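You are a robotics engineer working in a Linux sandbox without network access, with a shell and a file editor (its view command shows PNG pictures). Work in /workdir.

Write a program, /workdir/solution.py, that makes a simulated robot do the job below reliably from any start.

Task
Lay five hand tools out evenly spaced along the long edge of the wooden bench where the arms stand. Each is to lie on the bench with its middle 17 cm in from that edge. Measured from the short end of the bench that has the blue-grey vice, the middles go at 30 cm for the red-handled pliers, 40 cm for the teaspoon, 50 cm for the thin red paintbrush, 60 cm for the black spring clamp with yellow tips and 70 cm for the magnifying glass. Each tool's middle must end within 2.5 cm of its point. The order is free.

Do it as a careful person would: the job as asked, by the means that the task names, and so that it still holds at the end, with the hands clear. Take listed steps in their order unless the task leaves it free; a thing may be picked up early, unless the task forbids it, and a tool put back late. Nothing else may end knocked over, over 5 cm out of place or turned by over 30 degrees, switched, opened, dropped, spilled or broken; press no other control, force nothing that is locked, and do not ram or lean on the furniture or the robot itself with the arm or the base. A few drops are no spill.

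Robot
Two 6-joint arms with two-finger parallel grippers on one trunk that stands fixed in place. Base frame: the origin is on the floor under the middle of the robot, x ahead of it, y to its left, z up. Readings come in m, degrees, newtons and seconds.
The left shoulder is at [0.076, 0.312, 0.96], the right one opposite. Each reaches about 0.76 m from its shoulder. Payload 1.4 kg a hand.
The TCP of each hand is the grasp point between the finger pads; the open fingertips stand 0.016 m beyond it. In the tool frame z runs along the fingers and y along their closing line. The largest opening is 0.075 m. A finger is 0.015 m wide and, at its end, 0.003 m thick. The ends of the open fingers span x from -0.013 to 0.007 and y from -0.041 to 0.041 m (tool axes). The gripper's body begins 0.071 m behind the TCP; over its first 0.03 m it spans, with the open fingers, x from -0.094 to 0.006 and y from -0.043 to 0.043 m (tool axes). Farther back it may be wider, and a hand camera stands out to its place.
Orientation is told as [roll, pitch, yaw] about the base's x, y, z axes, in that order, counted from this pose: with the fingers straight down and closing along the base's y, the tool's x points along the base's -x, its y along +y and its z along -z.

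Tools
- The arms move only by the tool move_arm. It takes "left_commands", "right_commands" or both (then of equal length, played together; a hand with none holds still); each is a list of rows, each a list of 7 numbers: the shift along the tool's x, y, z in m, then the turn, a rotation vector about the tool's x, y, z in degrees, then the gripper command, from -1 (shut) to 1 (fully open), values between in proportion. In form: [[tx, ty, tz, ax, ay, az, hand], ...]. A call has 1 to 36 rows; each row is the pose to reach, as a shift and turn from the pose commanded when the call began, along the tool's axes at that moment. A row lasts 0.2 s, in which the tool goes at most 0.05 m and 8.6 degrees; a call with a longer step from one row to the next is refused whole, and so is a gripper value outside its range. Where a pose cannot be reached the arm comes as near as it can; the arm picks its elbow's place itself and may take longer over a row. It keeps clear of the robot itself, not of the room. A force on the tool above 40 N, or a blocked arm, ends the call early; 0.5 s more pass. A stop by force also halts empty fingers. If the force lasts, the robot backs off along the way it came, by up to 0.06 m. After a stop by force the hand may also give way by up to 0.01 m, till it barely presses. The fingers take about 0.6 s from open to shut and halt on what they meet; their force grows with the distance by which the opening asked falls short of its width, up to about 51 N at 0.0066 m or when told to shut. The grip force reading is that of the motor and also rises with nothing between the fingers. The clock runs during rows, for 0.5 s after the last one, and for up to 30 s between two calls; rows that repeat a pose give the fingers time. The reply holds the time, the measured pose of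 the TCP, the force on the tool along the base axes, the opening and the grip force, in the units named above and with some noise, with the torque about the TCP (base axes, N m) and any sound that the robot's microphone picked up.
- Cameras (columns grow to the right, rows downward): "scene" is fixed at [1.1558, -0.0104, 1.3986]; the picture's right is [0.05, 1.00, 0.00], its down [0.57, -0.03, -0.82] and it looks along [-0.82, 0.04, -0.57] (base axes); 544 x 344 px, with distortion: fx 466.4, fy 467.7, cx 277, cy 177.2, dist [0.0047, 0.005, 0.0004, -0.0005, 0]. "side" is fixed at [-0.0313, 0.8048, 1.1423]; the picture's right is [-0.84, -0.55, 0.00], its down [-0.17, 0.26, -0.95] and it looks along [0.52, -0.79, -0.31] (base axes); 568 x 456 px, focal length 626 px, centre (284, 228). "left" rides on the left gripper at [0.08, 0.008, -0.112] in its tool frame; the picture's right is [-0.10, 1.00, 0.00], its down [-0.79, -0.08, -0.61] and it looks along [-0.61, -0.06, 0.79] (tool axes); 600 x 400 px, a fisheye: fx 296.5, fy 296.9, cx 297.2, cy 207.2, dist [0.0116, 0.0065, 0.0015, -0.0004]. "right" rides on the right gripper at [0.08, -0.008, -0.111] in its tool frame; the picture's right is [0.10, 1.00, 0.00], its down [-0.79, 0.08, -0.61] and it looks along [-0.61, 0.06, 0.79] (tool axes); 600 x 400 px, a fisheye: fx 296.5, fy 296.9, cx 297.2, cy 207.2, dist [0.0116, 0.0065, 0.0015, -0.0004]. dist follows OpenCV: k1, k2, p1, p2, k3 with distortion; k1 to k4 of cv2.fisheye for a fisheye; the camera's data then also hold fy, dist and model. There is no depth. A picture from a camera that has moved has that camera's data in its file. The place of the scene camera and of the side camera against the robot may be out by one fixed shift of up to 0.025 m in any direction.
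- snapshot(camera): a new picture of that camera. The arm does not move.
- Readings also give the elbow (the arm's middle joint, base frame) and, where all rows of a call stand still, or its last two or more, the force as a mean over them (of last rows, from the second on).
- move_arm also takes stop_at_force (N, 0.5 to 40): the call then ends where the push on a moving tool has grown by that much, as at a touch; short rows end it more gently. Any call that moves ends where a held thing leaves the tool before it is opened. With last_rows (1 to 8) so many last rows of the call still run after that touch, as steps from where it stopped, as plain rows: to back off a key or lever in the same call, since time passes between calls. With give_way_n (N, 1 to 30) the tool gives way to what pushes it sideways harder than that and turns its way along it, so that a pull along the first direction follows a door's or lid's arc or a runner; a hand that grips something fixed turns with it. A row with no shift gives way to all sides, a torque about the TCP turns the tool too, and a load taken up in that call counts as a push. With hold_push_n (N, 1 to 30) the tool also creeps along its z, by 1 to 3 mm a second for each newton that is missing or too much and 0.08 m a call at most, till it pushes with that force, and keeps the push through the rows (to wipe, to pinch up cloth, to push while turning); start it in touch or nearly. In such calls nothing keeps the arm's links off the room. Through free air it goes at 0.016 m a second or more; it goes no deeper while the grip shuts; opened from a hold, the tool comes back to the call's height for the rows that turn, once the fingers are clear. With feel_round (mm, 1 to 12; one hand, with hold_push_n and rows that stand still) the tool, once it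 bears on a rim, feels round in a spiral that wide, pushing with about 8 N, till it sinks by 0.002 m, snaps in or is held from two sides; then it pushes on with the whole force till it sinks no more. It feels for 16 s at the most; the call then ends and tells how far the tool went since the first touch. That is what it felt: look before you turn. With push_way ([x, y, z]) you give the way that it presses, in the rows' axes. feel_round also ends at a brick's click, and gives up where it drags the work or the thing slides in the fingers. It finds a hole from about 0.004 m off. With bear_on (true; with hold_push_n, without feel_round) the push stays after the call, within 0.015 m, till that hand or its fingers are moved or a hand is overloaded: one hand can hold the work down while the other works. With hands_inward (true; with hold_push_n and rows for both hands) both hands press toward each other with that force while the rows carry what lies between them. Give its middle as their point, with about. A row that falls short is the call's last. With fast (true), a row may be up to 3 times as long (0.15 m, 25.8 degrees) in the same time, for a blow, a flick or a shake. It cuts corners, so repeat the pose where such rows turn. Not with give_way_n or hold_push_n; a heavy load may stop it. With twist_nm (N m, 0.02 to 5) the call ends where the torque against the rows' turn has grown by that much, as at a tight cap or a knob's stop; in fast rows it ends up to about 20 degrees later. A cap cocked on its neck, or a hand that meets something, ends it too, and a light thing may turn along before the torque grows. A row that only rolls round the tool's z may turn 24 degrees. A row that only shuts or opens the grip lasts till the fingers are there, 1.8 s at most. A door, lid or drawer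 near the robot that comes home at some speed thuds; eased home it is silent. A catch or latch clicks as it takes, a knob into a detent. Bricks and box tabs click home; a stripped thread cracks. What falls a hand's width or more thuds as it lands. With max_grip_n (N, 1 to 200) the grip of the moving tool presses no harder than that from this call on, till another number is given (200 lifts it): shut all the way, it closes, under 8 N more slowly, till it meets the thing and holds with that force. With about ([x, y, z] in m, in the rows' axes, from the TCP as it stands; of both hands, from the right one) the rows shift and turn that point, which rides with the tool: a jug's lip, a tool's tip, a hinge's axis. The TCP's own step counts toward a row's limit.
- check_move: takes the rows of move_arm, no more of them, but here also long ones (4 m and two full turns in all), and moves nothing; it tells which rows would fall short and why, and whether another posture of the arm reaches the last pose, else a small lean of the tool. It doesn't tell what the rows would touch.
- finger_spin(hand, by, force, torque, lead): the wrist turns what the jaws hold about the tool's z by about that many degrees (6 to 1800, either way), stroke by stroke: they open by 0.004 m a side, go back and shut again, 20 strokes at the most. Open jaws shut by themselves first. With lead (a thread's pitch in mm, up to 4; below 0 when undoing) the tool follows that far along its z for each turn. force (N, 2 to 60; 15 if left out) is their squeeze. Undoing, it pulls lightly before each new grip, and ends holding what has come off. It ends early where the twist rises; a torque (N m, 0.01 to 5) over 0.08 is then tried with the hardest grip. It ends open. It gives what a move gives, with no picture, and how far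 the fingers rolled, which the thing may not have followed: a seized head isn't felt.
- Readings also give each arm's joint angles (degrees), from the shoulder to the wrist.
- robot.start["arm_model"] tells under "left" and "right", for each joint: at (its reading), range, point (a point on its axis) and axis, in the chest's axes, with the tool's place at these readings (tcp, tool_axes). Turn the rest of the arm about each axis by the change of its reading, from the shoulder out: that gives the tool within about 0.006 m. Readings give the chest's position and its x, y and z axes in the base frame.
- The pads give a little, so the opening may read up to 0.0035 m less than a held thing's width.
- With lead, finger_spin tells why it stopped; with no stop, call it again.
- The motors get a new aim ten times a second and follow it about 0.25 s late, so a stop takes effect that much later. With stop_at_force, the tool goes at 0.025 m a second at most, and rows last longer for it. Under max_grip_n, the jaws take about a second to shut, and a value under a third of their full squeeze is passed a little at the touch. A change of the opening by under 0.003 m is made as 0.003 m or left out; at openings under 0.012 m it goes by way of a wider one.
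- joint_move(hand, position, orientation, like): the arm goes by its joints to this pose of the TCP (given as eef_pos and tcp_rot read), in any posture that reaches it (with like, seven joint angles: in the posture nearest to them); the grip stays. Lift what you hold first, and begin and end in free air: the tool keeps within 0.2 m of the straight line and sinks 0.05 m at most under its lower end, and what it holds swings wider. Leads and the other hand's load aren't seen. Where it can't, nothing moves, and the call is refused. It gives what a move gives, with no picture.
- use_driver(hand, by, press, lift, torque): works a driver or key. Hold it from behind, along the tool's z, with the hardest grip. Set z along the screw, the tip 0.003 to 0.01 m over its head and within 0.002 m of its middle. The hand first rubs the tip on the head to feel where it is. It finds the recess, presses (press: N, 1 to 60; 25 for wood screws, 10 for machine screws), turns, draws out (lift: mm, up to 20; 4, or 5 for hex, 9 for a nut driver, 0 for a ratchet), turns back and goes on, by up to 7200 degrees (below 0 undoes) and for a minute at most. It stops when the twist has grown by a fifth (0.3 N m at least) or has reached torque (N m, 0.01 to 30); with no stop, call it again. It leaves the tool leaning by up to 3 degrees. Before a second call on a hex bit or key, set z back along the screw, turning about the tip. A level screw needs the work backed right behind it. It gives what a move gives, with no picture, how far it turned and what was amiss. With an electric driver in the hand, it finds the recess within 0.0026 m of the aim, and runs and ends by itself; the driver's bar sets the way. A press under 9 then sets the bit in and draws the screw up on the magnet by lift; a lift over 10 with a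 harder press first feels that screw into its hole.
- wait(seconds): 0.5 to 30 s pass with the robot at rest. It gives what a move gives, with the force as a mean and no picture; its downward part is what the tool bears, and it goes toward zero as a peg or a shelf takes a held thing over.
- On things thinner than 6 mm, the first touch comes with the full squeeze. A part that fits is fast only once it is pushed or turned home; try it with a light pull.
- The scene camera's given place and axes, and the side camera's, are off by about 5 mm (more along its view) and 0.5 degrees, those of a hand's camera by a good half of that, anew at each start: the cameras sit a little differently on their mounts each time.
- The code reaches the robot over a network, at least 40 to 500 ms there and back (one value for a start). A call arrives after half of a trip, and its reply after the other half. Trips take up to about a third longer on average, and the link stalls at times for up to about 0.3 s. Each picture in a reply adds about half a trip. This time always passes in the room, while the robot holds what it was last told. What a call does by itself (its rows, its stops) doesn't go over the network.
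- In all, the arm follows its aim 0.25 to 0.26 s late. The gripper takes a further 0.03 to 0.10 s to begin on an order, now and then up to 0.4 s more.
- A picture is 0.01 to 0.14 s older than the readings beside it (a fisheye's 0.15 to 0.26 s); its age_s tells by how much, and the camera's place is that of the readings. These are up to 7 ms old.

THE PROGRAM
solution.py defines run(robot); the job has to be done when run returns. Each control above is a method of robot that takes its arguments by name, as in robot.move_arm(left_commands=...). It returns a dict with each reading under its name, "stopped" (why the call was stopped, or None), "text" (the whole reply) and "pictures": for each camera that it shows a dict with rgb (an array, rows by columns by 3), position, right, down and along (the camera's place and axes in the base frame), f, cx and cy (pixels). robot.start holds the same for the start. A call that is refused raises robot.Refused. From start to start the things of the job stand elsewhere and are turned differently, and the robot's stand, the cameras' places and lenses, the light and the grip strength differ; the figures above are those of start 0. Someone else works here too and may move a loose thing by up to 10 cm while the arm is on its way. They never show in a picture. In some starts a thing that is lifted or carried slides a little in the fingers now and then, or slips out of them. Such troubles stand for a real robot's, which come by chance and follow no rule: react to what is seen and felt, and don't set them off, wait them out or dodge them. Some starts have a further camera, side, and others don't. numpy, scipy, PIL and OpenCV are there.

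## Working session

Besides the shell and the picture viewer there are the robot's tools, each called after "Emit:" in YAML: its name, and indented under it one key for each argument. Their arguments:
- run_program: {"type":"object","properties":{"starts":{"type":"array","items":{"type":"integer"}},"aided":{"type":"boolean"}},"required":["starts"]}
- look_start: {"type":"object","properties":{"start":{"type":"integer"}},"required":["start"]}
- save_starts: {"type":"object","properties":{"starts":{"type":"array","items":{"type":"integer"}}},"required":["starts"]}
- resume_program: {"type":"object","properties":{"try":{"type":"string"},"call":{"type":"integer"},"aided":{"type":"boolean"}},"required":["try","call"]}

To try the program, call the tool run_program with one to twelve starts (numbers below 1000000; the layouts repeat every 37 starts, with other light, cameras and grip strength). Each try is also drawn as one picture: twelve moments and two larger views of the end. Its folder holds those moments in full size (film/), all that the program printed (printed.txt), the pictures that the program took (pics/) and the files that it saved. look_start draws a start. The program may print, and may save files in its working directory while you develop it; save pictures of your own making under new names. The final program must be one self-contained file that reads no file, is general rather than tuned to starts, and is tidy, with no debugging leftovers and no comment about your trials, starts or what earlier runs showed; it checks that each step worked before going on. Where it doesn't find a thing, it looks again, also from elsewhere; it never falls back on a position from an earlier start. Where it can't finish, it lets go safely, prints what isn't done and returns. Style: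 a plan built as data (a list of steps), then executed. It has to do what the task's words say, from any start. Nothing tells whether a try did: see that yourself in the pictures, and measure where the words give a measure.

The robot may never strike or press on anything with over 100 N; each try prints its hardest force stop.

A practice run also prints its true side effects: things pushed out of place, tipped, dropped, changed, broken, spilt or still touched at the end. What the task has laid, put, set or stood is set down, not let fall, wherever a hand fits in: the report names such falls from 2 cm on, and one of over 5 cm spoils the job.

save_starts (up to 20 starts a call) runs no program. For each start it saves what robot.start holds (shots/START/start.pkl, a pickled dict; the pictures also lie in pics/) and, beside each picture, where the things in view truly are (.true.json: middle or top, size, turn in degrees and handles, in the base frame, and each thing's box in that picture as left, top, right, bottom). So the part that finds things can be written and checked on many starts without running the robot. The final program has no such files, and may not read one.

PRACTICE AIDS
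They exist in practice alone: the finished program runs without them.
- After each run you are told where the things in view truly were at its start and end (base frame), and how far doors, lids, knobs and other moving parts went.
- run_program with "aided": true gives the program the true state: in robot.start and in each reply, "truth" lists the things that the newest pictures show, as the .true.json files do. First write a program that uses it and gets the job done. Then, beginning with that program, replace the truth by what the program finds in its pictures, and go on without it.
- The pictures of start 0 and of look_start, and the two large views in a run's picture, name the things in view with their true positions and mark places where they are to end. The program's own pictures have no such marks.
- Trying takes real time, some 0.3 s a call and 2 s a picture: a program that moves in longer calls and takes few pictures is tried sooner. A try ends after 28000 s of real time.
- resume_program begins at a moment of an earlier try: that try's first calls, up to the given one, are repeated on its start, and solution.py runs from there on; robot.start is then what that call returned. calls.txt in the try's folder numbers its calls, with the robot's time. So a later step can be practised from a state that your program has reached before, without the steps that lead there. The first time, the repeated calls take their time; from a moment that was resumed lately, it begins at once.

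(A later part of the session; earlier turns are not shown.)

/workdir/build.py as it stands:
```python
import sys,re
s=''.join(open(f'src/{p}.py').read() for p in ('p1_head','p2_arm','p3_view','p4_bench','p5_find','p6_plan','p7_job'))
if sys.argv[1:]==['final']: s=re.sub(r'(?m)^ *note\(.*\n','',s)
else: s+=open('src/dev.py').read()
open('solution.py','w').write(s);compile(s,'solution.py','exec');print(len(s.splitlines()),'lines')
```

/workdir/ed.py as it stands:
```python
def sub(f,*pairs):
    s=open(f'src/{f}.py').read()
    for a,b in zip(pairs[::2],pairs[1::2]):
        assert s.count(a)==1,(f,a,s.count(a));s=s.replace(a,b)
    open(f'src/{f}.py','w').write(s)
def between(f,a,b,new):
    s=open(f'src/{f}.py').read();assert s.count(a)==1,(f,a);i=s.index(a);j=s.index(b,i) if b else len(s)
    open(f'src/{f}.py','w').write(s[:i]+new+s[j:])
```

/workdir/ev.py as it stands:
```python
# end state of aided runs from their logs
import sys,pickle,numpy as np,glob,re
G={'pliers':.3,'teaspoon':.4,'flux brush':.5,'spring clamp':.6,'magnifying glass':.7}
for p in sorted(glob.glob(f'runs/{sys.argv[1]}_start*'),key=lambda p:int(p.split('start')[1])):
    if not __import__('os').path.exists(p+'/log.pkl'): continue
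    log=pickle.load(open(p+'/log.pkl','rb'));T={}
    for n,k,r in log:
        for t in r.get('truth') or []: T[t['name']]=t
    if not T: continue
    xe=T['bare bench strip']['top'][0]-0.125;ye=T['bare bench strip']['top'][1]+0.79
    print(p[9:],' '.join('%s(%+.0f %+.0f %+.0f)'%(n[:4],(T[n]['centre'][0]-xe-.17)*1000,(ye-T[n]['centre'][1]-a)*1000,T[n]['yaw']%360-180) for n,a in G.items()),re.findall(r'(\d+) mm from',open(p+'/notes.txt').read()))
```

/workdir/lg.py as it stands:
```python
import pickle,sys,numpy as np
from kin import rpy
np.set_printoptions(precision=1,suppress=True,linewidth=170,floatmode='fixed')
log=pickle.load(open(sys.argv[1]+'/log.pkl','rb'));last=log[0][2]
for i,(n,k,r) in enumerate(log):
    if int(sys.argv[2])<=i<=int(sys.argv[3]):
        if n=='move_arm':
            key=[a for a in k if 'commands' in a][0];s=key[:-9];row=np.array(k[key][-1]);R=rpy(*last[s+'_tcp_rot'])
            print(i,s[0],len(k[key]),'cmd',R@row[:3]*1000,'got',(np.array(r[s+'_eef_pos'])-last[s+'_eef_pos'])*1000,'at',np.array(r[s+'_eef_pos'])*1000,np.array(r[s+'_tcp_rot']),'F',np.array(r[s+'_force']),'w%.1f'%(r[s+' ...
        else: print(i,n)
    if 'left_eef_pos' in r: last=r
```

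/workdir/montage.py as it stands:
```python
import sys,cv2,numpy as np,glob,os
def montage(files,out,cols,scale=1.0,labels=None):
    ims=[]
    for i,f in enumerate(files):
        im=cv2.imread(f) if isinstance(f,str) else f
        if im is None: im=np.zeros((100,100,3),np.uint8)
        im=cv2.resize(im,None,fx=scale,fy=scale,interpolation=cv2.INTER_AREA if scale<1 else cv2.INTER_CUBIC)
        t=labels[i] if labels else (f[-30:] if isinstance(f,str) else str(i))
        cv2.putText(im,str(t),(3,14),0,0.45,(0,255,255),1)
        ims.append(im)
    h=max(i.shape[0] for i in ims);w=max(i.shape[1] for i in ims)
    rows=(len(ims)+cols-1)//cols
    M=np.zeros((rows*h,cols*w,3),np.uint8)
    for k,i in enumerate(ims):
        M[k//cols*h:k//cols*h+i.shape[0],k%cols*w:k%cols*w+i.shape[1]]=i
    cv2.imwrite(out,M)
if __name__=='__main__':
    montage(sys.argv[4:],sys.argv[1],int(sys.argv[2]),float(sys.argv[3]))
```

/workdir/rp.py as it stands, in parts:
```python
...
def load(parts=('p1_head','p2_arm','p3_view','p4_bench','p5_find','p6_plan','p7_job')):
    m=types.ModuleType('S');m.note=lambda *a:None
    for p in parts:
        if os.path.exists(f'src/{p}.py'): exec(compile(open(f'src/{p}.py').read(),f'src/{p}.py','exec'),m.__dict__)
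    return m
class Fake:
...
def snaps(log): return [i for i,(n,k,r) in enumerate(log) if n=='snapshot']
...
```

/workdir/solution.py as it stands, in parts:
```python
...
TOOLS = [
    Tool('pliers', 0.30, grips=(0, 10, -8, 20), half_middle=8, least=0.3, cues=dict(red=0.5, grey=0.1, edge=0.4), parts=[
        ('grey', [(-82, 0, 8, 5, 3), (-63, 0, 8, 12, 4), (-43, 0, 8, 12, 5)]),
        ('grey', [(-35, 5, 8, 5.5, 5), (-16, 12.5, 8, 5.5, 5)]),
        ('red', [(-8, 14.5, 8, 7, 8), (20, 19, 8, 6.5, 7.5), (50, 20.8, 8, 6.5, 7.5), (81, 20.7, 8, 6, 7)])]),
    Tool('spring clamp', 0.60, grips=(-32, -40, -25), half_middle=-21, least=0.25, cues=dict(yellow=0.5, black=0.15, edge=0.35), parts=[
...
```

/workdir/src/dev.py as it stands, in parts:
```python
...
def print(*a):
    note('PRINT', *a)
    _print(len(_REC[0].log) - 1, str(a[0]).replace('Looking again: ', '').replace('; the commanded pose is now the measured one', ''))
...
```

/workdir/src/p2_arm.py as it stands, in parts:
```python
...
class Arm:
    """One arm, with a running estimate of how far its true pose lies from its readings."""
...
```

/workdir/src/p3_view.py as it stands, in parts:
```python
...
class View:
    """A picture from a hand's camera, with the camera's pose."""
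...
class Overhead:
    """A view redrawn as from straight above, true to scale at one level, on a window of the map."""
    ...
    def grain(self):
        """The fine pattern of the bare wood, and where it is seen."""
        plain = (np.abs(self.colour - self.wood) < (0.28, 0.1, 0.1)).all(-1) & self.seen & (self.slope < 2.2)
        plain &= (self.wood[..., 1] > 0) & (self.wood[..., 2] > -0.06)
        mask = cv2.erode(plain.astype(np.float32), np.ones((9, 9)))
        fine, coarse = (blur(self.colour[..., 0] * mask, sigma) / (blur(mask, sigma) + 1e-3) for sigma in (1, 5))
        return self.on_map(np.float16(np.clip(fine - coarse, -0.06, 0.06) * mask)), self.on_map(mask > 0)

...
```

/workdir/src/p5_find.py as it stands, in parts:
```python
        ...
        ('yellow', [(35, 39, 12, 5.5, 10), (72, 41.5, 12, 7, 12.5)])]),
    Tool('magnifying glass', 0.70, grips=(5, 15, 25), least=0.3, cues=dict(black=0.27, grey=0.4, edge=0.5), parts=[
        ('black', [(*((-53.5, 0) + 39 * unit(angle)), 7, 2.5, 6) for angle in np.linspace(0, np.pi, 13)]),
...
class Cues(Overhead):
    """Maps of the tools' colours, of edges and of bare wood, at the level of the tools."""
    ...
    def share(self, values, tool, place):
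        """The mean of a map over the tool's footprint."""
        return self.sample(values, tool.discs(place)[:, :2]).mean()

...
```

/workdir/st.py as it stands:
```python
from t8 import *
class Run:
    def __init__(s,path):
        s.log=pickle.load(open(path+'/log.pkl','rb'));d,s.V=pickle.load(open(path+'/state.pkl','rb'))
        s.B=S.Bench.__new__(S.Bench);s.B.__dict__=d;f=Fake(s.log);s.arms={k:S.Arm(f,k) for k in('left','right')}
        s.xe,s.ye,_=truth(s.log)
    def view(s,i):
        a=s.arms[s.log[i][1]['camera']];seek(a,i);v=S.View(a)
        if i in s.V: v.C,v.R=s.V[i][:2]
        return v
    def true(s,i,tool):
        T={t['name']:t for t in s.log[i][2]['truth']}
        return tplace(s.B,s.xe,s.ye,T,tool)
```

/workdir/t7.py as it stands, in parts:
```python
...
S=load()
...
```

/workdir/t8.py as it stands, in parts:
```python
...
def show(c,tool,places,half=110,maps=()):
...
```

Emit:
save_starts:
  starts: [111,112,113,114,115,116,117,118,119,120,121,122,123,124,125,126,127,128,129,130]

```text
shots/111: start.pkl, pics/000_scene.true.json, pics/000_right.true.json, pics/000_left.true.json, pics/000_side.true.json
shots/112: start.pkl, pics/000_scene.true.json, pics/000_right.true.json, pics/000_left.true.json, pics/000_side.true.json
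shots/113: start.pkl, pics/000_scene.true.json, pics/000_right.true.json, pics/000_left.true.json, pics/000_side.true.json
shots/114: start.pkl, pics/000_scene.true.json, pics/000_right.true.json, pics/000_left.true.json, pics/000_side.true.json
shots/115: start.pkl, pics/000_scene.true.json, pics/000_right.true.json, pics/000_left.true.json, pics/000_side.true.json
shots/116: start.pkl, pics/000_scene.true.json, pics/000_right.true.json, pics/000_left.true.json, pics/000_side.true.json
shots/117: start.pkl, pics/000_scene.true.json, pics/000_right.true.json, pics/000_left.true.json, pics/000_side.true.json
shots/118: start.pkl, pics/000_scene.true.json, pics/000_right.true.json, pics/000_left.true.json, pics/000_side.true.json
shots/119: start.pkl, pics/000_scene.true.json, pics/000_right.true.json, pics/000_left.true.json, pics/000_side.true.json
shots/120: start.pkl, pics/000_scene.true.json, pics/000_right.true.json, pics/000_left.true.json, pics/000_side.true.json
shots/121: start.pkl, pics/000_scene.true.json, pics/000_right.true.json, pics/000_left.true.json, pics/000_side.true.json
shots/122: start.pkl, pics/000_scene.true.json, pics/000_right.true.json, pics/000_left.true.json, pics/000_side.true.json
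shots/123: start.pkl, pics/000_scene.true.json, pics/000_right.true.json, pics/000_left.true.json, pics/000_side.true.json
shots/124: start.pkl, pics/000_scene.true.json, pics/000_right.true.json, pics/000_left.true.json, pics/000_side.true.json
shots/125: start.pkl, pics/000_scene.true.json, pics/000_right.true.json, pics/000_left.true.json, pics/000_side.true.json
shots/126: start.pkl, pics/000_scene.true.json, pics/000_right.true.json, pics/000_left.true.json, pics/000_side.true.json
shots/127: start.pkl, pics/000_scene.true.json, pics/000_right.true.json, pics/000_left.true.json, pics/000_side.true.json
shots/128: start.pkl, pics/000_scene.true.json, pics/000_right.true.json, pics/000_left.true.json, pics/000_side.true.json
shots/129: start.pkl, pics/000_scene.true.json, pics/000_right.true.json, pics/000_left.true.json, pics/000_side.true.json
shots/130: start.pkl, pics/000_scene.true.json, pics/000_right.true.json, pics/000_left.true.json, pics/000_side.true.json
```

```bash
cd /workdir && cat > t20.py <<'E'
from t8 import *
import glob,json
rows=[];ims={}
for p in sorted(glob.glob('shots/*/start.pkl'),key=lambda p:int(p.split('/')[1])):
    st=pickle.load(open(p,'rb'));s=int(p.split('/')[1])
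    T=[t for f in glob.glob(f'shots/{s}/pics/*.true.json') for t in (lambda j:j if isinstance(j,list) else j.get('things'))(json.load(open(f)))]
    b=[t for t in T if t['name']=='bare bench strip'][0];xe=b['top'][0]-.125;ye=b['top'][1]+.79
    f=Fake([('start',None,st)]);f.snapshot=lambda camera:st
    for side in('left','right'):
        v=S.View(S.Arm(f,side));o=S.Overhead(v);x,y=np.moveaxis(o.points,-1,0)
        m=o.seen&(x>xe+.04)&(x<xe+.24)&(y<ye-.04)&(y>-.7)&(o.slope<2);fl=o.seen&(x<xe-.04)
        if m.sum()>3000:
            rows.append((s,side=='left',*np.median(o.wood[m],0),*np.percentile(o.wood[m][:,1:],5,0),*(np.median(o.colour[fl],0) if fl.sum()>500 else [np.nan]*3)));ims[len(rows)-1]=v.rgb[...,::-1]
A=np.array(rows);np.set_printoptions(precision=2)
print(len(A));print(np.nanpercentile(A[:,2:],[0,2,10,50,90,98,100],0))
sel=[]
for c in(2,3,4): o=np.argsort(A[:,c]);sel+=[o[0],o[1],o[-2],o[-1]]
print(A[sel]);montage([ims[i].copy() for i in sel],'v/a.png',4,.6)
E
python t20.py
```

```text
160
[[ 4.42 -0.01 -0.03 -0.06 -0.06  3.08 -0.38 -0.36]
 [ 4.47  0.02 -0.01 -0.03 -0.04  3.14 -0.32 -0.32]
 [ 4.53  0.08  0.02  0.02 -0.01  3.26 -0.27 -0.28]
 [ 4.69  0.13  0.07  0.07  0.03  3.48 -0.19 -0.22]
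 [ 4.92  0.18  0.14  0.11  0.08  3.68 -0.14 -0.14]
 [ 5.03  0.21  0.17  0.14  0.10  3.87 -0.12 -0.10]
 [ 5.26  0.24  0.22  0.17  0.13  4.05 -0.08 -0.10]]
[[130.00   0.00   4.42   0.24   0.22   0.17   0.13   3.58  -0.12  -0.10]
 [ 76.00   0.00   4.43   0.16   0.06   0.08   0.00   3.34  -0.16  -0.24]
 [ 56.00   0.00   5.09   0.07   0.03   0.02   0.00   3.64  -0.22  -0.23]
 [121.00   1.00   5.26  -0.01  -0.02  -0.04  -0.04   3.51  -0.26  -0.22]
 [121.00   1.00   5.26  -0.01  -0.02  -0.04  -0.04   3.51  -0.26  -0.22]
 [  6.00   0.00   4.55   0.00  -0.02  -0.06  -0.05   3.29  -0.24  -0.25]
 [  0.00   1.00   4.61   0.23   0.10   0.14   0.06   3.54  -0.12  -0.20]
 [130.00   0.00   4.42   0.24   0.22   0.17   0.13   3.58  -0.12  -0.10]
 [ 87.00   0.00   4.62   0.02  -0.03  -0.03  -0.05   3.38  -0.25  -0.26]
 [ 83.00   1.00   4.60   0.13  -0.03   0.07  -0.04   3.63  -0.24  -0.33]
 [128.00   1.00   4.53   0.21   0.18   0.12   0.11   3.29  -0.14  -0.15]
 [130.00   0.00   4.42   0.24   0.22   0.17   0.13   3.58  -0.12  -0.10]]
```

View /workdir/v/a.png

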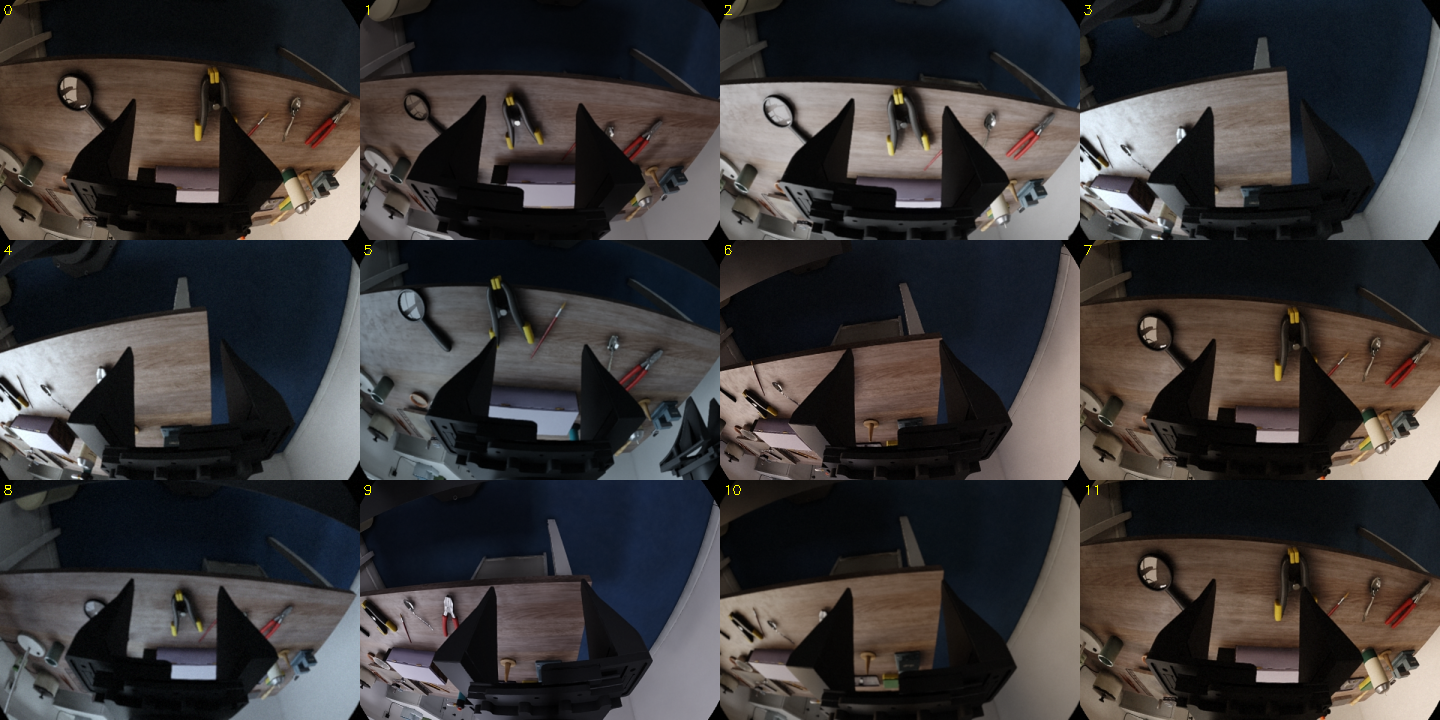

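```bash
cd /workdir && cat > e1.py <<'E'
from ed import *
sub('p3_view',"        plain &= (self.wood[..., 1] > 0) & (self.wood[..., 2] > -0.06)\n","        plain &= (self.wood > (3.9, -0.09, -0.09)).all(-1)      # not the dark blue floor\n")
sub('p5_find',"cues=dict(black=0.27, grey=0.4, edge=0.5)","cues=dict(black=0.35, grey=0.35, edge=0.5)")
E
python e1.py; python build.py; rm -f runs/004_start*/ba.pkl; python t7.py 0 1 4 6 7 16
```

```text
1125 lines
0  | plie 0.65/0.20 [-1.8  1.3 -0.4] | spri 0.40/0.14 [3.3 0.5 0.3] | magn 0.54/0.22 [ 2.4  3.3 -0.2] | pain 0.71/0.28 [-3.1  2.0  0.0] | teas 0.53/0.26 [ 1.4  1.9 -0.2] 14s
1  | plie 0.71/0.16 [-2.2  2.2 -0.4] | spri 0.42/0.11 [ 2.6  2.2 -0.1] | magn 0.39/0.18 [ 3.2  6.1 -0.4] | pain 0.60/0.20 [-2.8  2.6  0.1] | teas 0.52/0.27 [ 1.1  2.5 -0.1] 14s
4  | plie 0.67/0.12 [-0.5 -1.0 -0.5] | spri 0.48/0.11 [ 0.6 -1.2  0.2] | magn 0.41/0.23 [0.7 0.5 0.2] | pain 0.60/0.20 [ 0.1 -1.7  0.4] | teas 0.49/0.24 [ 0.1 -0.6  0.5] 14s
6  | plie 0.67/0.16 [-1.6  0.3 -0.5] | spri 0.48/0.13 [ 2.2  2.3 -0.3] | magn 0.59/0.24 [ 2.7  2.1 -1.3] | pain 0.62/0.28 [-2.8  2.1  0.2] | teas 0.56/0.28 [ 1.6  1.7 -0.7] 14s
7  | plie 0.70/0.15 [-2.4  1.2 -0.5] | spri 0.50/0.10 [1.6 2.1 0.1] | magn 0.48/0.31 [2.4 5.1 0.0] | pain 0.65/0.24 [-2.0  2.2 -0.2] | teas 0.53/0.25 [ 2.2  1.8 -0.6] 15s
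16  | plie 0.70/0.16 [-0.9  0.4 -0.4] | spri 0.52/0.09 [ 1.1 -1.6  0.5] | magn 0.43/0.21 [-0.6  5.5  4.3] | pain 0.68/0.22 [ 0.0 -0.2 -0.2] | teas 0.52/0.23 [ 1.4 -0.5 -0.4] 14s
```

Emit:
run_program:
  starts: [121,6,87,83,130,7]
  aided: true

```text
start 121: the program ran to its end; ended at 255 s after 210 calls; force stops 0; side effects: none; picture: runs/011_start121/film.png
truly, at the start (base frame, m): pliers middle [0.501, 0.341, 0.758], turned 160.0 degrees; bare bench strip top [0.455, -0.2, 0.75], turned 90.0 degrees; teaspoon middle [0.518, 0.149, 0.757], turned -165.0 degrees; flux brush middle [0.485, 0.007, 0.753], turned 160.0 degrees; spring clamp middle [0.484, -0.104, 0.763], turned -165.0 degrees; magnifying glass middle [0.449, -0.262, 0.759], turned -145.0 degrees; lilac case lid middle [0.672, -0.046, 0.822], turned to -0.0 degrees (shut 0.0, open 105.0); steel heat shield middle [0.689, -0.195, 0.785], turned 90.0 degrees; lilac case middle [0.672, -0.046, 0.784], turned 90.0 degrees; ring cone middle [0.65, 0.35, 0.789], turned 90.0 degrees; vice jaw middle [0.724, 0.49, 0.803], slid to 0.0 (shut 0.0, open 0.038)
truly, at the end (base frame, m): pliers middle [0.491, 0.295, 0.758], turned -180.0 degrees; bare bench strip top [0.455, -0.2, 0.75], turned 90.0 degrees; teaspoon middle [0.498, 0.189, 0.757], turned -180.0 degrees; flux brush middle [0.499, 0.093, 0.753], turned -180.0 degrees; spring clamp middle [0.498, -0.018, 0.763], turned 179.0 degrees; magnifying glass middle [0.492, -0.107, 0.759], turned -179.0 degrees; butane can middle [0.63, 0.25, 0.833], turned 90.0 degrees; ring cone middle [0.65, 0.35, 0.789], turned 90.0 degrees
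truly, parts that move: lilac case lid turns from 0 (shut) to 105 (open) degrees: -0 at the start, -0 to -0 on the way, -0 at the end; vice jaw slides from 0 (shut) to 38 (open) mm: 0 at the start, 0 to 0 on the way, 0 at the end; torch gas knob turns from 0 (shut) to 120 (open) degrees: 0 at the start, 0 to 0 on the way, 0 at the end; torch igniter button slides from 0 (shut) to 5 (open) mm: -0 at the start, -0 to -0 on the way, -0 at the end; third hand swivel turns from -80 (shut) to 80 (open) degrees: 0 at the start, 0 to 0 on the way, 0 at the end; third hand arm turns from -25 (shut) to 50 (open) degrees: 0 at the start, 0 to 0 on the way, 0 at the end; third hand jaw turns from 0 (shut) to 10 (open) degrees: -0 at the start, -0 to -0 on the way, -0 at the end; vice crank turns from 0 (shut) to 3420 (open) degrees: 0 at the start, 0 to 0 on the way, 0 at the end
210 Done: all five tools lie in the row.

start 6: the program ran to its end; ended at 297 s after 231 calls; force stops 0; side effects: none; picture: runs/011_start6/film.png
truly, at the start (base frame, m): pliers middle [0.454, 0.25, 0.758], turned 160.0 degrees; bare bench strip top [0.405, -0.2, 0.75], turned 90.0 degrees; teaspoon middle [0.419, 0.133, 0.757], turned -165.0 degrees; flux brush middle [0.371, -0.036, 0.753], turned 160.0 degrees; spring clamp middle [0.336, -0.145, 0.763], turned -165.0 degrees; magnifying glass middle [0.361, -0.318, 0.759], turned -145.0 degrees; butane can middle [0.58, 0.25, 0.833], turned 90.0 degrees; ring cone middle [0.6, 0.35, 0.789], turned 90.0 degrees; lilac case lid middle [0.622, -0.046, 0.822], turned to -0.0 degrees (shut 0.0, open 105.0); lilac case middle [0.622, -0.046, 0.784], turned 90.0 degrees; steel heat shield middle [0.639, -0.195, 0.785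], turned 90.0 degrees
truly, at the end (base frame, m): pliers middle [0.45, 0.29, 0.758], turned 180.0 degrees; bare bench strip top [0.405, -0.2, 0.75], turned 90.0 degrees; teaspoon middle [0.449, 0.188, 0.757], turned 179.0 degrees; flux brush middle [0.446, 0.089, 0.753], turned 180.0 degrees; spring clamp middle [0.446, -0.022, 0.763], turned -180.0 degrees; magnifying glass middle [0.442, -0.112, 0.759], turned -179.0 degrees; butane can middle [0.58, 0.25, 0.833], turned 90.0 degrees; ring cone middle [0.6, 0.35, 0.789], turned 90.0 degrees; brush pot middle [0.61, -0.58, 0.792], turned 90.0 degrees; quench bowl middle [0.655, -0.325, 0.773], turned 90.0 degrees; vice jaw middle [0.674, 0.49, 0.803], slid to 0.0 (shut 0.0, open 0.038); steel heat shield middle [0.639, -0.195, 0.785], turned 90.0 degrees
truly, parts that move: lilac case lid turns from 0 (shut) to 105 (open) degrees: -0 at the start, -0 to -0 on the way, -0 at the end; vice jaw slides from 0 (shut) to 38 (open) mm: 0 at the start, 0 to 0 on the way, 0 at the end; torch gas knob turns from 0 (shut) to 120 (open) degrees: 0 at the start, 0 to 0 on the way, 0 at the end; torch igniter button slides from 0 (shut) to 5 (open) mm: -0 at the start, -0 to -0 on the way, -0 at the end; vice crank turns from 0 (shut) to 3420 (open) degrees: 0 at the start, 0 to 0 on the way, 0 at the end; third hand swivel turns from -80 (shut) to 80 (open) degrees: 0 at the start, 0 to 0 on the way, 0 at the end; third hand arm turns from -25 (shut) to 50 (open) degrees: 0 at the start, 0 to 0 on the way, 0 at the end
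126 the right hand does not meet the bench where it should.
231 Done: all five tools lie in the row.

start 87: the program ran to its end; ended at 531 s after 293 calls; force stops 0; side effects: none; picture: runs/011_start87/film.png
truly, at the start (base frame, m): pliers middle [0.533, 0.268, 0.758], turned 160.0 degrees; bare bench strip top [0.505, -0.15, 0.75], turned 90.0 degrees; teaspoon middle [0.545, 0.148, 0.757], turned -165.0 degrees; flux brush middle [0.546, 0.046, 0.753], turned 160.0 degrees; spring clamp middle [0.498, -0.066, 0.763], turned -165.0 degrees; magnifying glass middle [0.547, -0.27, 0.759], turned -145.0 degrees
truly, at the end (base frame, m): pliers middle [0.533, 0.344, 0.758], turned -171.0 degrees; bare bench strip top [0.505, -0.15, 0.75], turned 90.0 degrees; teaspoon middle [0.549, 0.236, 0.757], turned 177.0 degrees; flux brush middle [0.55, 0.135, 0.753], turned -179.0 degrees; spring clamp middle [0.546, 0.03, 0.763], turned 180.0 degrees; magnifying glass middle [0.542, -0.06, 0.759], turned -179.0 degrees; butane can middle [0.68, 0.3, 0.833], turned 90.0 degrees
truly, parts that move: lilac case lid turns from 0 (shut) to 105 (open) degrees: -0 at the start, -0 to -0 on the way, -0 at the end; vice jaw slides from 0 (shut) to 38 (open) mm: 0 at the start, 0 to 0 on the way, 0 at the end; torch igniter button slides from 0 (shut) to 5 (open) mm: -0 at the start, -0 to -0 on the way, -0 at the end; torch gas knob turns from 0 (shut) to 120 (open) degrees: 0 at the start, 0 to 0 on the way, 0 at the end; third hand swivel turns from -80 (shut) to 80 (open) degrees: 0 at the start, 0 to 0 on the way, 0 at the end; lamp button slides from 0 (shut) to 3 (open) mm: -0 at the start, -0 to -0 on the way, -0 at the end; third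 hand arm turns from -25 (shut) to 50 (open) degrees: 0 at the start, 0 to 0 on the way, 0 at the end; third hand jaw turns from 0 (shut) to 10 (open) degrees: -0 at the start, -0 to -0 on the way, -0 at the end
28 the pliers is not where it was.
65 the left arm was stopped: stopped in row 3 (left hand): the held thing left the tool.
293 Not done: the pliers is not in its place.

start 83: the program ran to its end; ended at 390 s after 233 calls; force stops 0; side effects: none; picture: runs/011_start83/film.png
truly, at the start (base frame, m): pliers middle [0.482, 0.229, 0.758], turned 160.0 degrees; bare bench strip top [0.505, -0.2, 0.75], turned 90.0 degrees; teaspoon middle [0.467, 0.112, 0.757], turned -165.0 degrees; flux brush middle [0.532, 0.007, 0.753], turned 160.0 degrees; spring clamp middle [0.473, -0.119, 0.763], turned -165.0 degrees; magnifying glass middle [0.507, -0.335, 0.759], turned -145.0 degrees
truly, at the end (base frame, m): pliers middle [0.549, 0.292, 0.758], turned 180.0 degrees; bare bench strip top [0.505, -0.2, 0.75], turned 90.0 degrees; teaspoon middle [0.547, 0.188, 0.757], turned 180.0 degrees; flux brush middle [0.547, 0.088, 0.753], turned 180.0 degrees; spring clamp middle [0.548, -0.022, 0.763], turned 178.0 degrees; magnifying glass middle [0.544, -0.111, 0.759], turned -179.0 degrees
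truly, parts that move: lilac case lid turns from 0 (shut) to 105 (open) degrees: -0 at the start, -0 to -0 on the way, -0 at the end; vice jaw slides from 0 (shut) to 38 (open) mm: 0 at the start, 0 to 0 on the way, 0 at the end; torch igniter button slides from 0 (shut) to 5 (open) mm: -0 at the start, -0 to -0 on the way, -0 at the end; torch gas knob turns from 0 (shut) to 120 (open) degrees: 0 at the start, 0 to 0 on the way, 0 at the end; third hand swivel turns from -80 (shut) to 80 (open) degrees: 0 at the start, 0 to 0 on the way, 0 at the end; third hand arm turns from -25 (shut) to 50 (open) degrees: 0 at the start, 0 to 0 on the way, 0 at the end; third hand jaw turns from 0 (shut) to 10 (open) degrees: -0 at the start, -0 to -0 on the way, -0 at the end
64 the spring clamp is not where it was.
233 Done: all five tools lie in the row.

start 130: the program ran to its end; ended at 312 s after 202 calls; force stops 0; side effects: none; picture: runs/011_start130/film.png
truly, at the start (base frame, m): pliers middle [0.477, 0.293, 0.758], turned 160.0 degrees; bare bench strip top [0.505, -0.2, 0.75], turned 90.0 degrees; teaspoon middle [0.479, 0.135, 0.757], turned -165.0 degrees; flux brush middle [0.536, 0.037, 0.753], turned 160.0 degrees; spring clamp middle [0.462, -0.082, 0.763], turned -165.0 degrees; magnifying glass middle [0.491, -0.31, 0.759], turned -145.0 degrees; butane can middle [0.68, 0.25, 0.833], turned 90.0 degrees; lilac case lid middle [0.722, -0.047, 0.822], turned to -0.0 degrees (shut 0.0, open 105.0); steel heat shield middle [0.739, -0.195, 0.785], turned 90.0 degrees; lilac case middle [0.722, -0.047, 0.784], turned 90.0 degrees; ring cone middle [0.7, 0.35, 0.789], turned 90.0 degrees
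truly, at the end (base frame, m): pliers middle [0.543, 0.29, 0.758], turned 179.0 degrees; bare bench strip top [0.505, -0.2, 0.75], turned 90.0 degrees; teaspoon middle [0.55, 0.188, 0.757], turned 180.0 degrees; flux brush middle [0.546, 0.085, 0.753], turned -180.0 degrees; spring clamp middle [0.542, -0.022, 0.763], turned -180.0 degrees; magnifying glass middle [0.541, -0.111, 0.759], turned -180.0 degrees; butane can middle [0.68, 0.25, 0.833], turned 90.0 degrees
truly, parts that move: lilac case lid turns from 0 (shut) to 105 (open) degrees: -0 at the start, -0 to -0 on the way, -0 at the end; vice jaw slides from 0 (shut) to 38 (open) mm: 0 at the start, 0 to 0 on the way, 0 at the end; torch igniter button slides from 0 (shut) to 5 (open) mm: -0 at the start, -0 to -0 on the way, -0 at the end; torch gas knob turns from 0 (shut) to 120 (open) degrees: 0 at the start, 0 to 0 on the way, 0 at the end; third hand swivel turns from -80 (shut) to 80 (open) degrees: 0 at the start, 0 to 0 on the way, 0 at the end; third hand arm turns from -25 (shut) to 50 (open) degrees: 0 at the start, 0 to 0 on the way, 0 at the end; third hand jaw turns from 0 (shut) to 10 (open) degrees: -0 at the start, -0 to -0 on the way, -0 at the end
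202 Done: all five tools lie in the row.

start 7: the program ran to its end; ended at 280 s after 200 calls; force stops 0; side effects: none; picture: runs/011_start7/film.png
truly, at the start (base frame, m): pliers middle [0.446, 0.277, 0.758], turned 160.0 degrees; bare bench strip top [0.455, -0.15, 0.75], turned 90.0 degrees; teaspoon middle [0.463, 0.132, 0.757], turned -165.0 degrees; flux brush middle [0.443, 0.048, 0.753], turned 160.0 degrees; spring clamp middle [0.445, -0.161, 0.763], turned -165.0 degrees; magnifying glass middle [0.481, -0.336, 0.759], turned -145.0 degrees
truly, at the end (base frame, m): pliers middle [0.5, 0.343, 0.758], turned -180.0 degrees; bare bench strip top [0.455, -0.15, 0.75], turned 90.0 degrees; teaspoon middle [0.498, 0.238, 0.757], turned 179.0 degrees; flux brush middle [0.497, 0.138, 0.753], turned -180.0 degrees; spring clamp middle [0.498, 0.03, 0.763], turned 179.0 degrees; magnifying glass middle [0.492, -0.059, 0.759], turned -178.0 degrees; butane can middle [0.63, 0.3, 0.833], turned 90.0 degrees
truly, parts that move: lilac case lid turns from 0 (shut) to 105 (open) degrees: -0 at the start, -0 to -0 on the way, -0 at the end; vice jaw slides from 0 (shut) to 38 (open) mm: 0 at the start, 0 to 0 on the way, 0 at the end; torch gas knob turns from 0 (shut) to 120 (open) degrees: 0 at the start, 0 to 0 on the way, 0 at the end; torch igniter button slides from 0 (shut) to 5 (open) mm: -0 at the start, -0 to -0 on the way, -0 at the end; third hand swivel turns from -80 (shut) to 80 (open) degrees: 0 at the start, 0 to 0 on the way, 0 at the end; third hand arm turns from -25 (shut) to 50 (open) degrees: 0 at the start, 0 to 0 on the way, 0 at the end; third hand jaw turns from 0 (shut) to 10 (open) degrees: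 -0 at the start, -0 to -0 on the way, -0 at the end; lamp button slides from 0 (shut) to 3 (open) mm: -0 at the start, -0 to -0 on the way, -0 at the end
200 Done: all five tools lie in the row.
```

```bash
cd /workdir && python ev.py 011; grep -h -e peak -e cpu runs/011*/notes.txt | tr '\n' ';'; echo; grep -e plie -e PRINT -e plan runs/011_start87/notes.txt | cut -c1-230; echo; grep -B4 -A7 'PRINT Look' runs/011_start6/notes.txt | cut -c1-200;  grep -B2 -A7 'PRINT Look' runs/011_start83/notes.txt | cut -c1-200
```

```text
start6 plie(-0 +0 +0) teas(-1 +2 -1) flux(-4 +1 +0) spri(-4 +12 +0) magn(-8 +2 +1) ['8', '11', '7', '5', '1']
start7 plie(-0 -3 +0) teas(-2 +2 -1) flux(-3 +2 +0) spri(-2 +10 -1) magn(-8 -1 +2) ['5', '12', '8', '5', '2']
start83 plie(-1 -2 +0) teas(-3 +2 +0) flux(-3 +2 +0) spri(-2 +12 -2) magn(-6 +1 +1) ['6', '11', '6', '2', '3']
start87 plie(-17 -4 +9) teas(-1 +4 -3) flux(+0 +5 +1) spri(-4 +10 +0) magn(-8 +0 +1) ['30', '12', '7', '4', '3']
start121 plie(-9 -5 +0) teas(-2 +1 +0) flux(-1 -3 +0) spri(-2 +8 -1) magn(-8 -3 +1) ['9', '12', '7', '2', '2']
start130 plie(-7 +0 -1) teas(+0 +2 +0) flux(-4 +5 +0) spri(-8 +12 +0) magn(-9 +1 +0) ['11', '14', '9', '6', '1']
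9 mm from 12 mm from 7 mm from 2 mm from 2 mm from cpu 37 s;peak 303 MB;11 mm from 14 mm from 9 mm from 6 mm from 1 mm from cpu 37 s;peak 302 MB;8 mm from 11 mm from 7 mm from 5 mm from 1 mm from cpu 51 s;peak 299 MB;5 mm from 12 mm from 8 mm from 5 mm from 2 mm from cpu 38 s;peak 304 MB;6 mm from 11 mm from 6 mm from 2 mm from 3 mm from cpu 50 s;peak 303 MB;30 mm from 12 mm from 7 mm from 4 mm from 3 mm from cpu 108 s;peak 330 MB;
 26 survey pliers s0.71 v0.99 (148.8 378.4 -20.2)
 26 plan plie l a0 t28 o75 ->(170.0 304.0 0.0) c1.0 | teas l a5 t28 o36 ->(170.0 400.0 0.0) c1.0 | pain l a-20 t28 o36 ->(170.0 500.0 0.0) c1.1 | spri r a-32 t28 o75 ->(170.0 589.5 0.0) c1.0 | magn r a5 t28 o44 ->(165.0 700.0 0.0)
 28 sight pliers s0.28 v0.88 (172.0 337.0 -11.9) (148.8 378.4 -20.2) true (154.2 303.7 9.0) z8.0 tilt 1
 28 PRINT Looking again: the pliers is not where it was.
 49 survey pliers s0.37 v1.00 (151.5 323.7 -17.3)
 49 plan teas l a5 t28 o36 ->(170.0 400.0 0.0) c1.0 | pain l a-20 t28 o36 ->(170.0 500.0 0.0) c1.1 | spri r a-32 t28 o75 ->(170.0 589.5 0.0) c1.0 | magn r a5 t28 o44 ->(165.0 700.0 0.0) c1.2
 65 PRINT Looking again: the left arm was stopped: stopped in row 3 (left hand): the held thing left the tool; the commanded pose is now the measured one.
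 89 survey pliers s0.36 v0.99 (152.0 323.9 -17.3)
 89 plan teas l a5 t28 o36 ->(170.0 400.0 0.0) c1.0 | pain l a-20 t28 o36 ->(170.0 500.0 0.0) c1.1 | spri r a-32 t28 o75 ->(170.0 589.5 0.0) c1.0 | magn r a5 t28 o44 ->(165.0 700.0 0.0) c1.2
233 survey pliers s0.37 v0.94 (152.0 323.9 -17.3)
233 plan []
253 survey pliers s0.37 v1.00 (152.0 323.9 -17.3)
253 plan []
273 survey pliers s0.37 v0.99 (152.0 323.9 -17.3)
273 plan []
293 survey pliers s0.36 v0.94 (152.0 323.9 -17.3)
293 plan []
293 PRINT Not done: the pliers is not in its place.

116 sight paintb s0.76 v1.00 (167.0 500.0 -0.5) (170.0 500.0 0.0) true (166.0 501.0 0.0) z3.0 tilt 9
119 sight spring s0.52 v0.92 (54.6 710.9 14.8) (51.9 712.0 14.8) true (50.5 714.5 15.0) z13.0 tilt 1
122 sight spring s0.47 v0.92 (54.7 709.3 13.8) (54.6 710.9 14.8) true (50.5 714.5 15.0) z13.0 tilt 1
126 touch True [ 0.7 -0.  11.4]
126 PRINT Looking again: the right hand does not meet the bench where it should.
149 survey pliers s0.68 v0.98 (168.1 307.5 -0.3)
149 survey spring s0.50 v0.83 (50.1 710.4 12.9)
149 survey magnif s0.59 v0.90 (82.5 905.3 33.8)
149 survey paintb s0.72 v1.00 (164.4 499.6 -0.1)
149 survey teaspo s0.59 v0.97 (169.6 400.6 -2.7)
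149 plan spri r a-32 t28 o75 ->(170.0 589.5 0.0) c1.0 | magn r a5 t28 o44 ->(165.0 700.0 0.0) c1.1
151 sight spring s0.51 v0.93 (55.0 712.4 15.7) (50.1 710.4 12.9) true (50.5 714.5 15.0) z13.0 tilt 1
 62 sight spring s0.55 v1.00 (89.6 686.3 15.1) (87.9 687.3 14.6) true (87.5 688.5 15.0) z13.0 tilt 1
 64 sight spring s0.19 v0.98 (120.3 696.6 38.0) (89.6 686.3 15.1) true (138.3 694.9 52.0) z13.0 tilt 1
 64 PRINT Looking again: the spring clamp is not where it was.
 86 survey pliers s0.73 v1.00 (97.7 367.3 -20.4)
 86 survey spring s0.48 v1.00 (138.8 694.3 52.6)
 86 survey magnif s0.48 v1.00 (124.5 919.0 38.6)
 86 survey paintb s0.68 v1.00 (166.5 501.4 -0.5)
 86 survey teaspo s0.56 v1.00 (87.0 476.8 15.4)
 86 plan plie l a0 t28 o75 ->(170.0 304.0 0.0) c1.0 | spri r a-32 t28 o75 ->(170.0 589.5 0.0) c1.0 | magn r a5 t28 o44 ->(165.0 700.0 0.0) c1.2 | teas l a20 t28 o20 ->(170.0 400.0 0.0) c2.3
 88 sight pliers s0.72 v1.00 (98.4 368.2 -19.9) (97.7 367.3 -20.4) true (99.3 368.3 -20.0) z8.0 tilt 1
```

View /workdir/runs/011_start87/film.png

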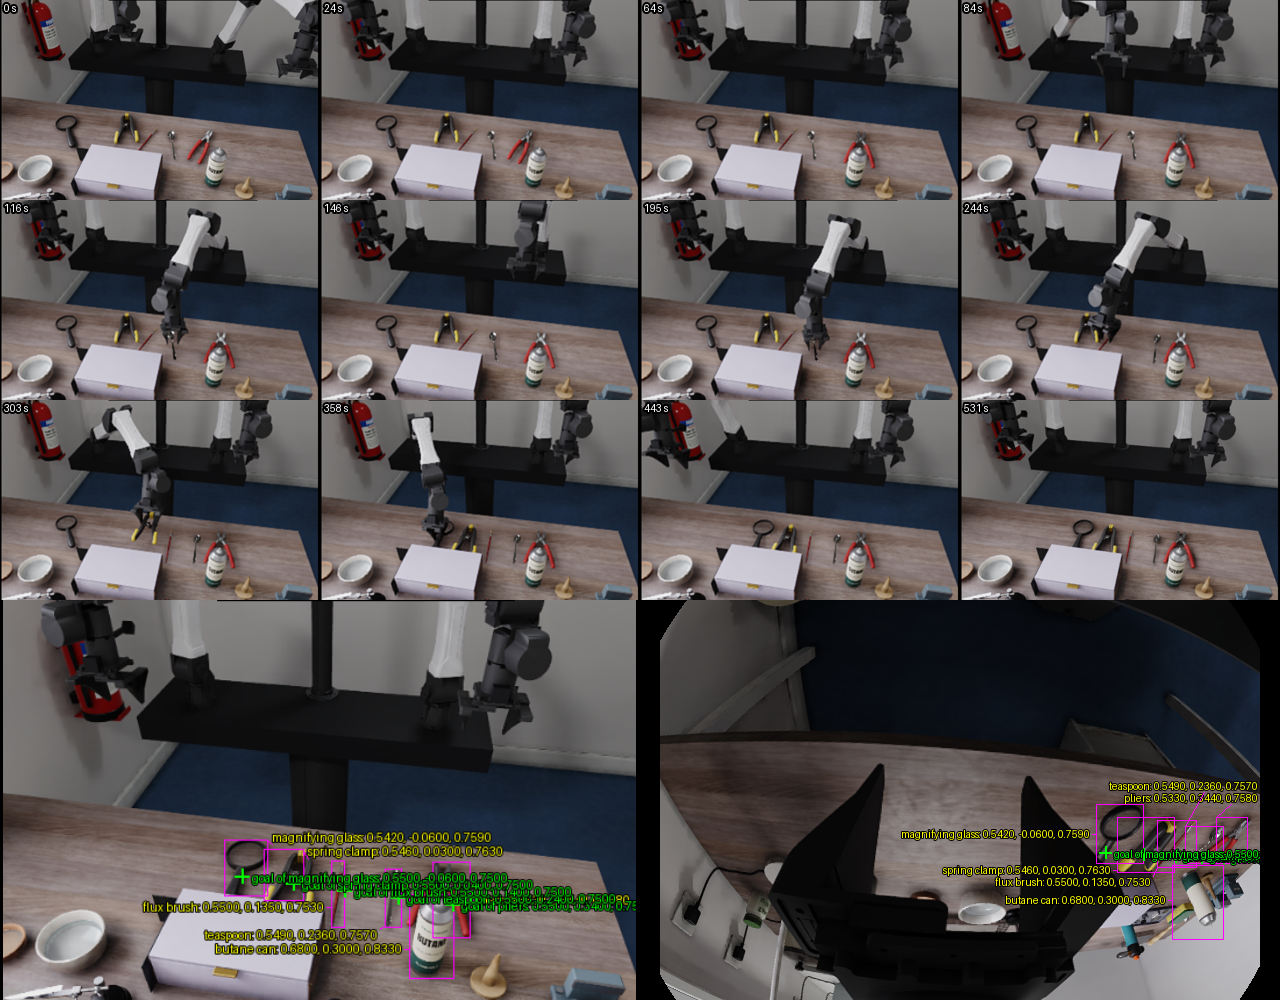

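```bash
cd /workdir && cat > t21.py <<'E'
from st import *
R=Run('runs/011_start87');tool=S.TOOLS[0];ims=[]
for i in (0,26,27,28,49,293): print(i,[t for t in R.log[i][2].get('truth') or [] if 'plier' in t['name']])
idx=[k for k in snaps(R.log) if 28<=k<=49]
tp=R.true(28,tool);V=[R.view(k) for k in idx]
C=sorted([(S.Cues(v,R.B),v) for v in V],key=lambda c:-c[0].share(c[0].sharpness,tool,tp))[:2]
for c,v in C:
    c.rgb=S.Overhead(v,S.TOOL_LEVEL,R.B).rgb;ims+=show(c,tool,[tp])
R2=Run('runs/011_start83');tool=S.TOOLS[1];tp=R2.true(64,tool);V=[R2.view(k) for k in snaps(R2.log) if 64<k<=86]
c,v=max([(S.Cues(v,R2.B),v) for v in V],key=lambda c:c[0].share(c[0].sharpness,tool,tp));c.rgb=S.Overhead(v,S.TOOL_LEVEL,R2.B).rgb;ims+=show(c,tool,[tp],half=110)
R2=Run('runs/011_start6');tool=S.TOOLS[1];tp=R2.true(122,tool);v=R2.view(122);c=S.Cues(v,R2.B);c.rgb=S.Overhead(v,S.TOOL_LEVEL,R2.B).rgb;ims+=show(c,tool,[tp],half=110)
montage(ims,'v/a.png',4,1.1)
E
python t21.py; python lg.py runs/011_start6 118 128; grep 'plan' runs/011_start6/notes.txt
```

```text
0 [{'name': 'pliers', 'centre': [0.533, 0.268, 0.758], 'size': [0.173, 0.04, 0.016], 'yaw': 160.0, 'tilt': 1, 'foot_top_z': [0.748, 0.767], 'handles': [[0.568, 0.247, 0.757]]}]
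26 [{'name': 'pliers', 'centre': [0.533, 0.268, 0.758], 'size': [0.173, 0.04, 0.016], 'yaw': 160.0, 'tilt': 1, 'foot_top_z': [0.748, 0.767], 'handles': [[0.568, 0.247, 0.757]]}]
27 [{'name': 'pliers', 'centre': [0.532, 0.313, 0.758], 'size': [0.173, 0.04, 0.016], 'yaw': -168.0, 'tilt': 1, 'foot_top_z': [0.748, 0.767], 'handles': [[0.573, 0.314, 0.757]]}]
28 [{'name': 'pliers', 'centre': [0.533, 0.344, 0.758], 'size': [0.173, 0.04, 0.016], 'yaw': -171.0, 'tilt': 1, 'foot_top_z': [0.748, 0.767], 'handles': [[0.574, 0.343, 0.757]]}]
49 [{'name': 'pliers', 'centre': [0.533, 0.344, 0.758], 'size': [0.173, 0.04, 0.016], 'yaw': -171.0, 'tilt': 1, 'foot_top_z': [0.748, 0.767], 'handles': [[0.574, 0.343, 0.757]]}]
293 [{'name': 'pliers', 'centre': [0.533, 0.344, 0.758], 'size': [0.173, 0.04, 0.016], 'yaw': -171.0, 'tilt': 1, 'foot_top_z': [0.748, 0.767], 'handles': [[0.574, 0.343, 0.757]]}]
118 r 8 cmd [  -9.5  235.0 -148.7] got [  -9.3  235.2 -146.3] at [ 263.3 -145.5  834.9] [  0.5 -25.3  14.4] F [ 1.9 -0.6  1.7] w75.0 
119 snapshot
120 r 4 cmd [ 41.6  11.6 -38.4] got [ 37.6   8.2 -41.0] at [ 300.9 -137.3  793.9] [  0.0 -24.9  14.2] F [-3.3 -0.8  0.9] w75.0 
121 r 2 cmd [4.0 3.4 2.6] got [4.3 3.1 2.0] at [ 305.2 -134.2  795.9] [  0.7 -25.4  14.3] F [-1.7 -0.1  0.0] w75.0 
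122 snapshot
123 r 3 cmd [ -0.2   1.4 -12.0] got [ 4.4  4.8 -9.3] at [ 309.6 -129.4  786.6] [  1.3 -26.3  13.7] F [-0.1 -0.3  2.3] w75.0 
124 r 3 cmd [ -2.8  -1.5 -11.6] got [ -2.4  -1.4 -10.9] at [ 307.2 -130.8  775.7] [  1.2 -25.8  13.4] F [ 0.8 -0.1  1.7] w75.0 
125 r 2 cmd [-1.4 -0.6 -6.1] got [-1.1 -0.8 -2.4] at [ 306.1 -131.6  773.3] [  1.0 -25.7  13.2] F [-0.1 -0.9  1.5] w75.0 
126 r 1 cmd [-0.8 -0.2 -4.9] got [-0.6 -0.3 -0.4] at [ 305.5 -131.9  772.9] [  1.0 -25.6  13.3] F [-0.2 -0.9  2.3] w75.0 
127 r 5 cmd [ 0.0  0.0 51.0] got [-0.7 -0.5 -0.1] at [ 304.8 -132.4  772.8] [  0.9 -25.4  13.3] F [ 1.0 -1.2 -3.0] w75.0 
128 r 5 cmd [ 0.7  0.5 51.1] got [-2.8 -2.3 48.5] at [ 302.0 -134.7  821.3] [  0.6 -24.8  13.4] F [ 0.5  0.3 -2.2] w75.0 
 26 plan plie l a0 t28 o75 ->(170.0 304.0 0.0) c1.0 | teas l a5 t28 o36 ->(170.0 400.0 0.0) c1.0 | pain l a-5 t28 o37 ->(170.0 500.0 0.0) c1.1 | spri r a-32 t28 o75 ->(170.0 589.5 0.0) c1.0 | magn r a5 t28 o44 ->(165.0 700.0 0.0) c1.1
149 plan spri r a-32 t28 o75 ->(170.0 589.5 0.0) c1.0 | magn r a5 t28 o44 ->(165.0 700.0 0.0) c1.1
231 plan []
```

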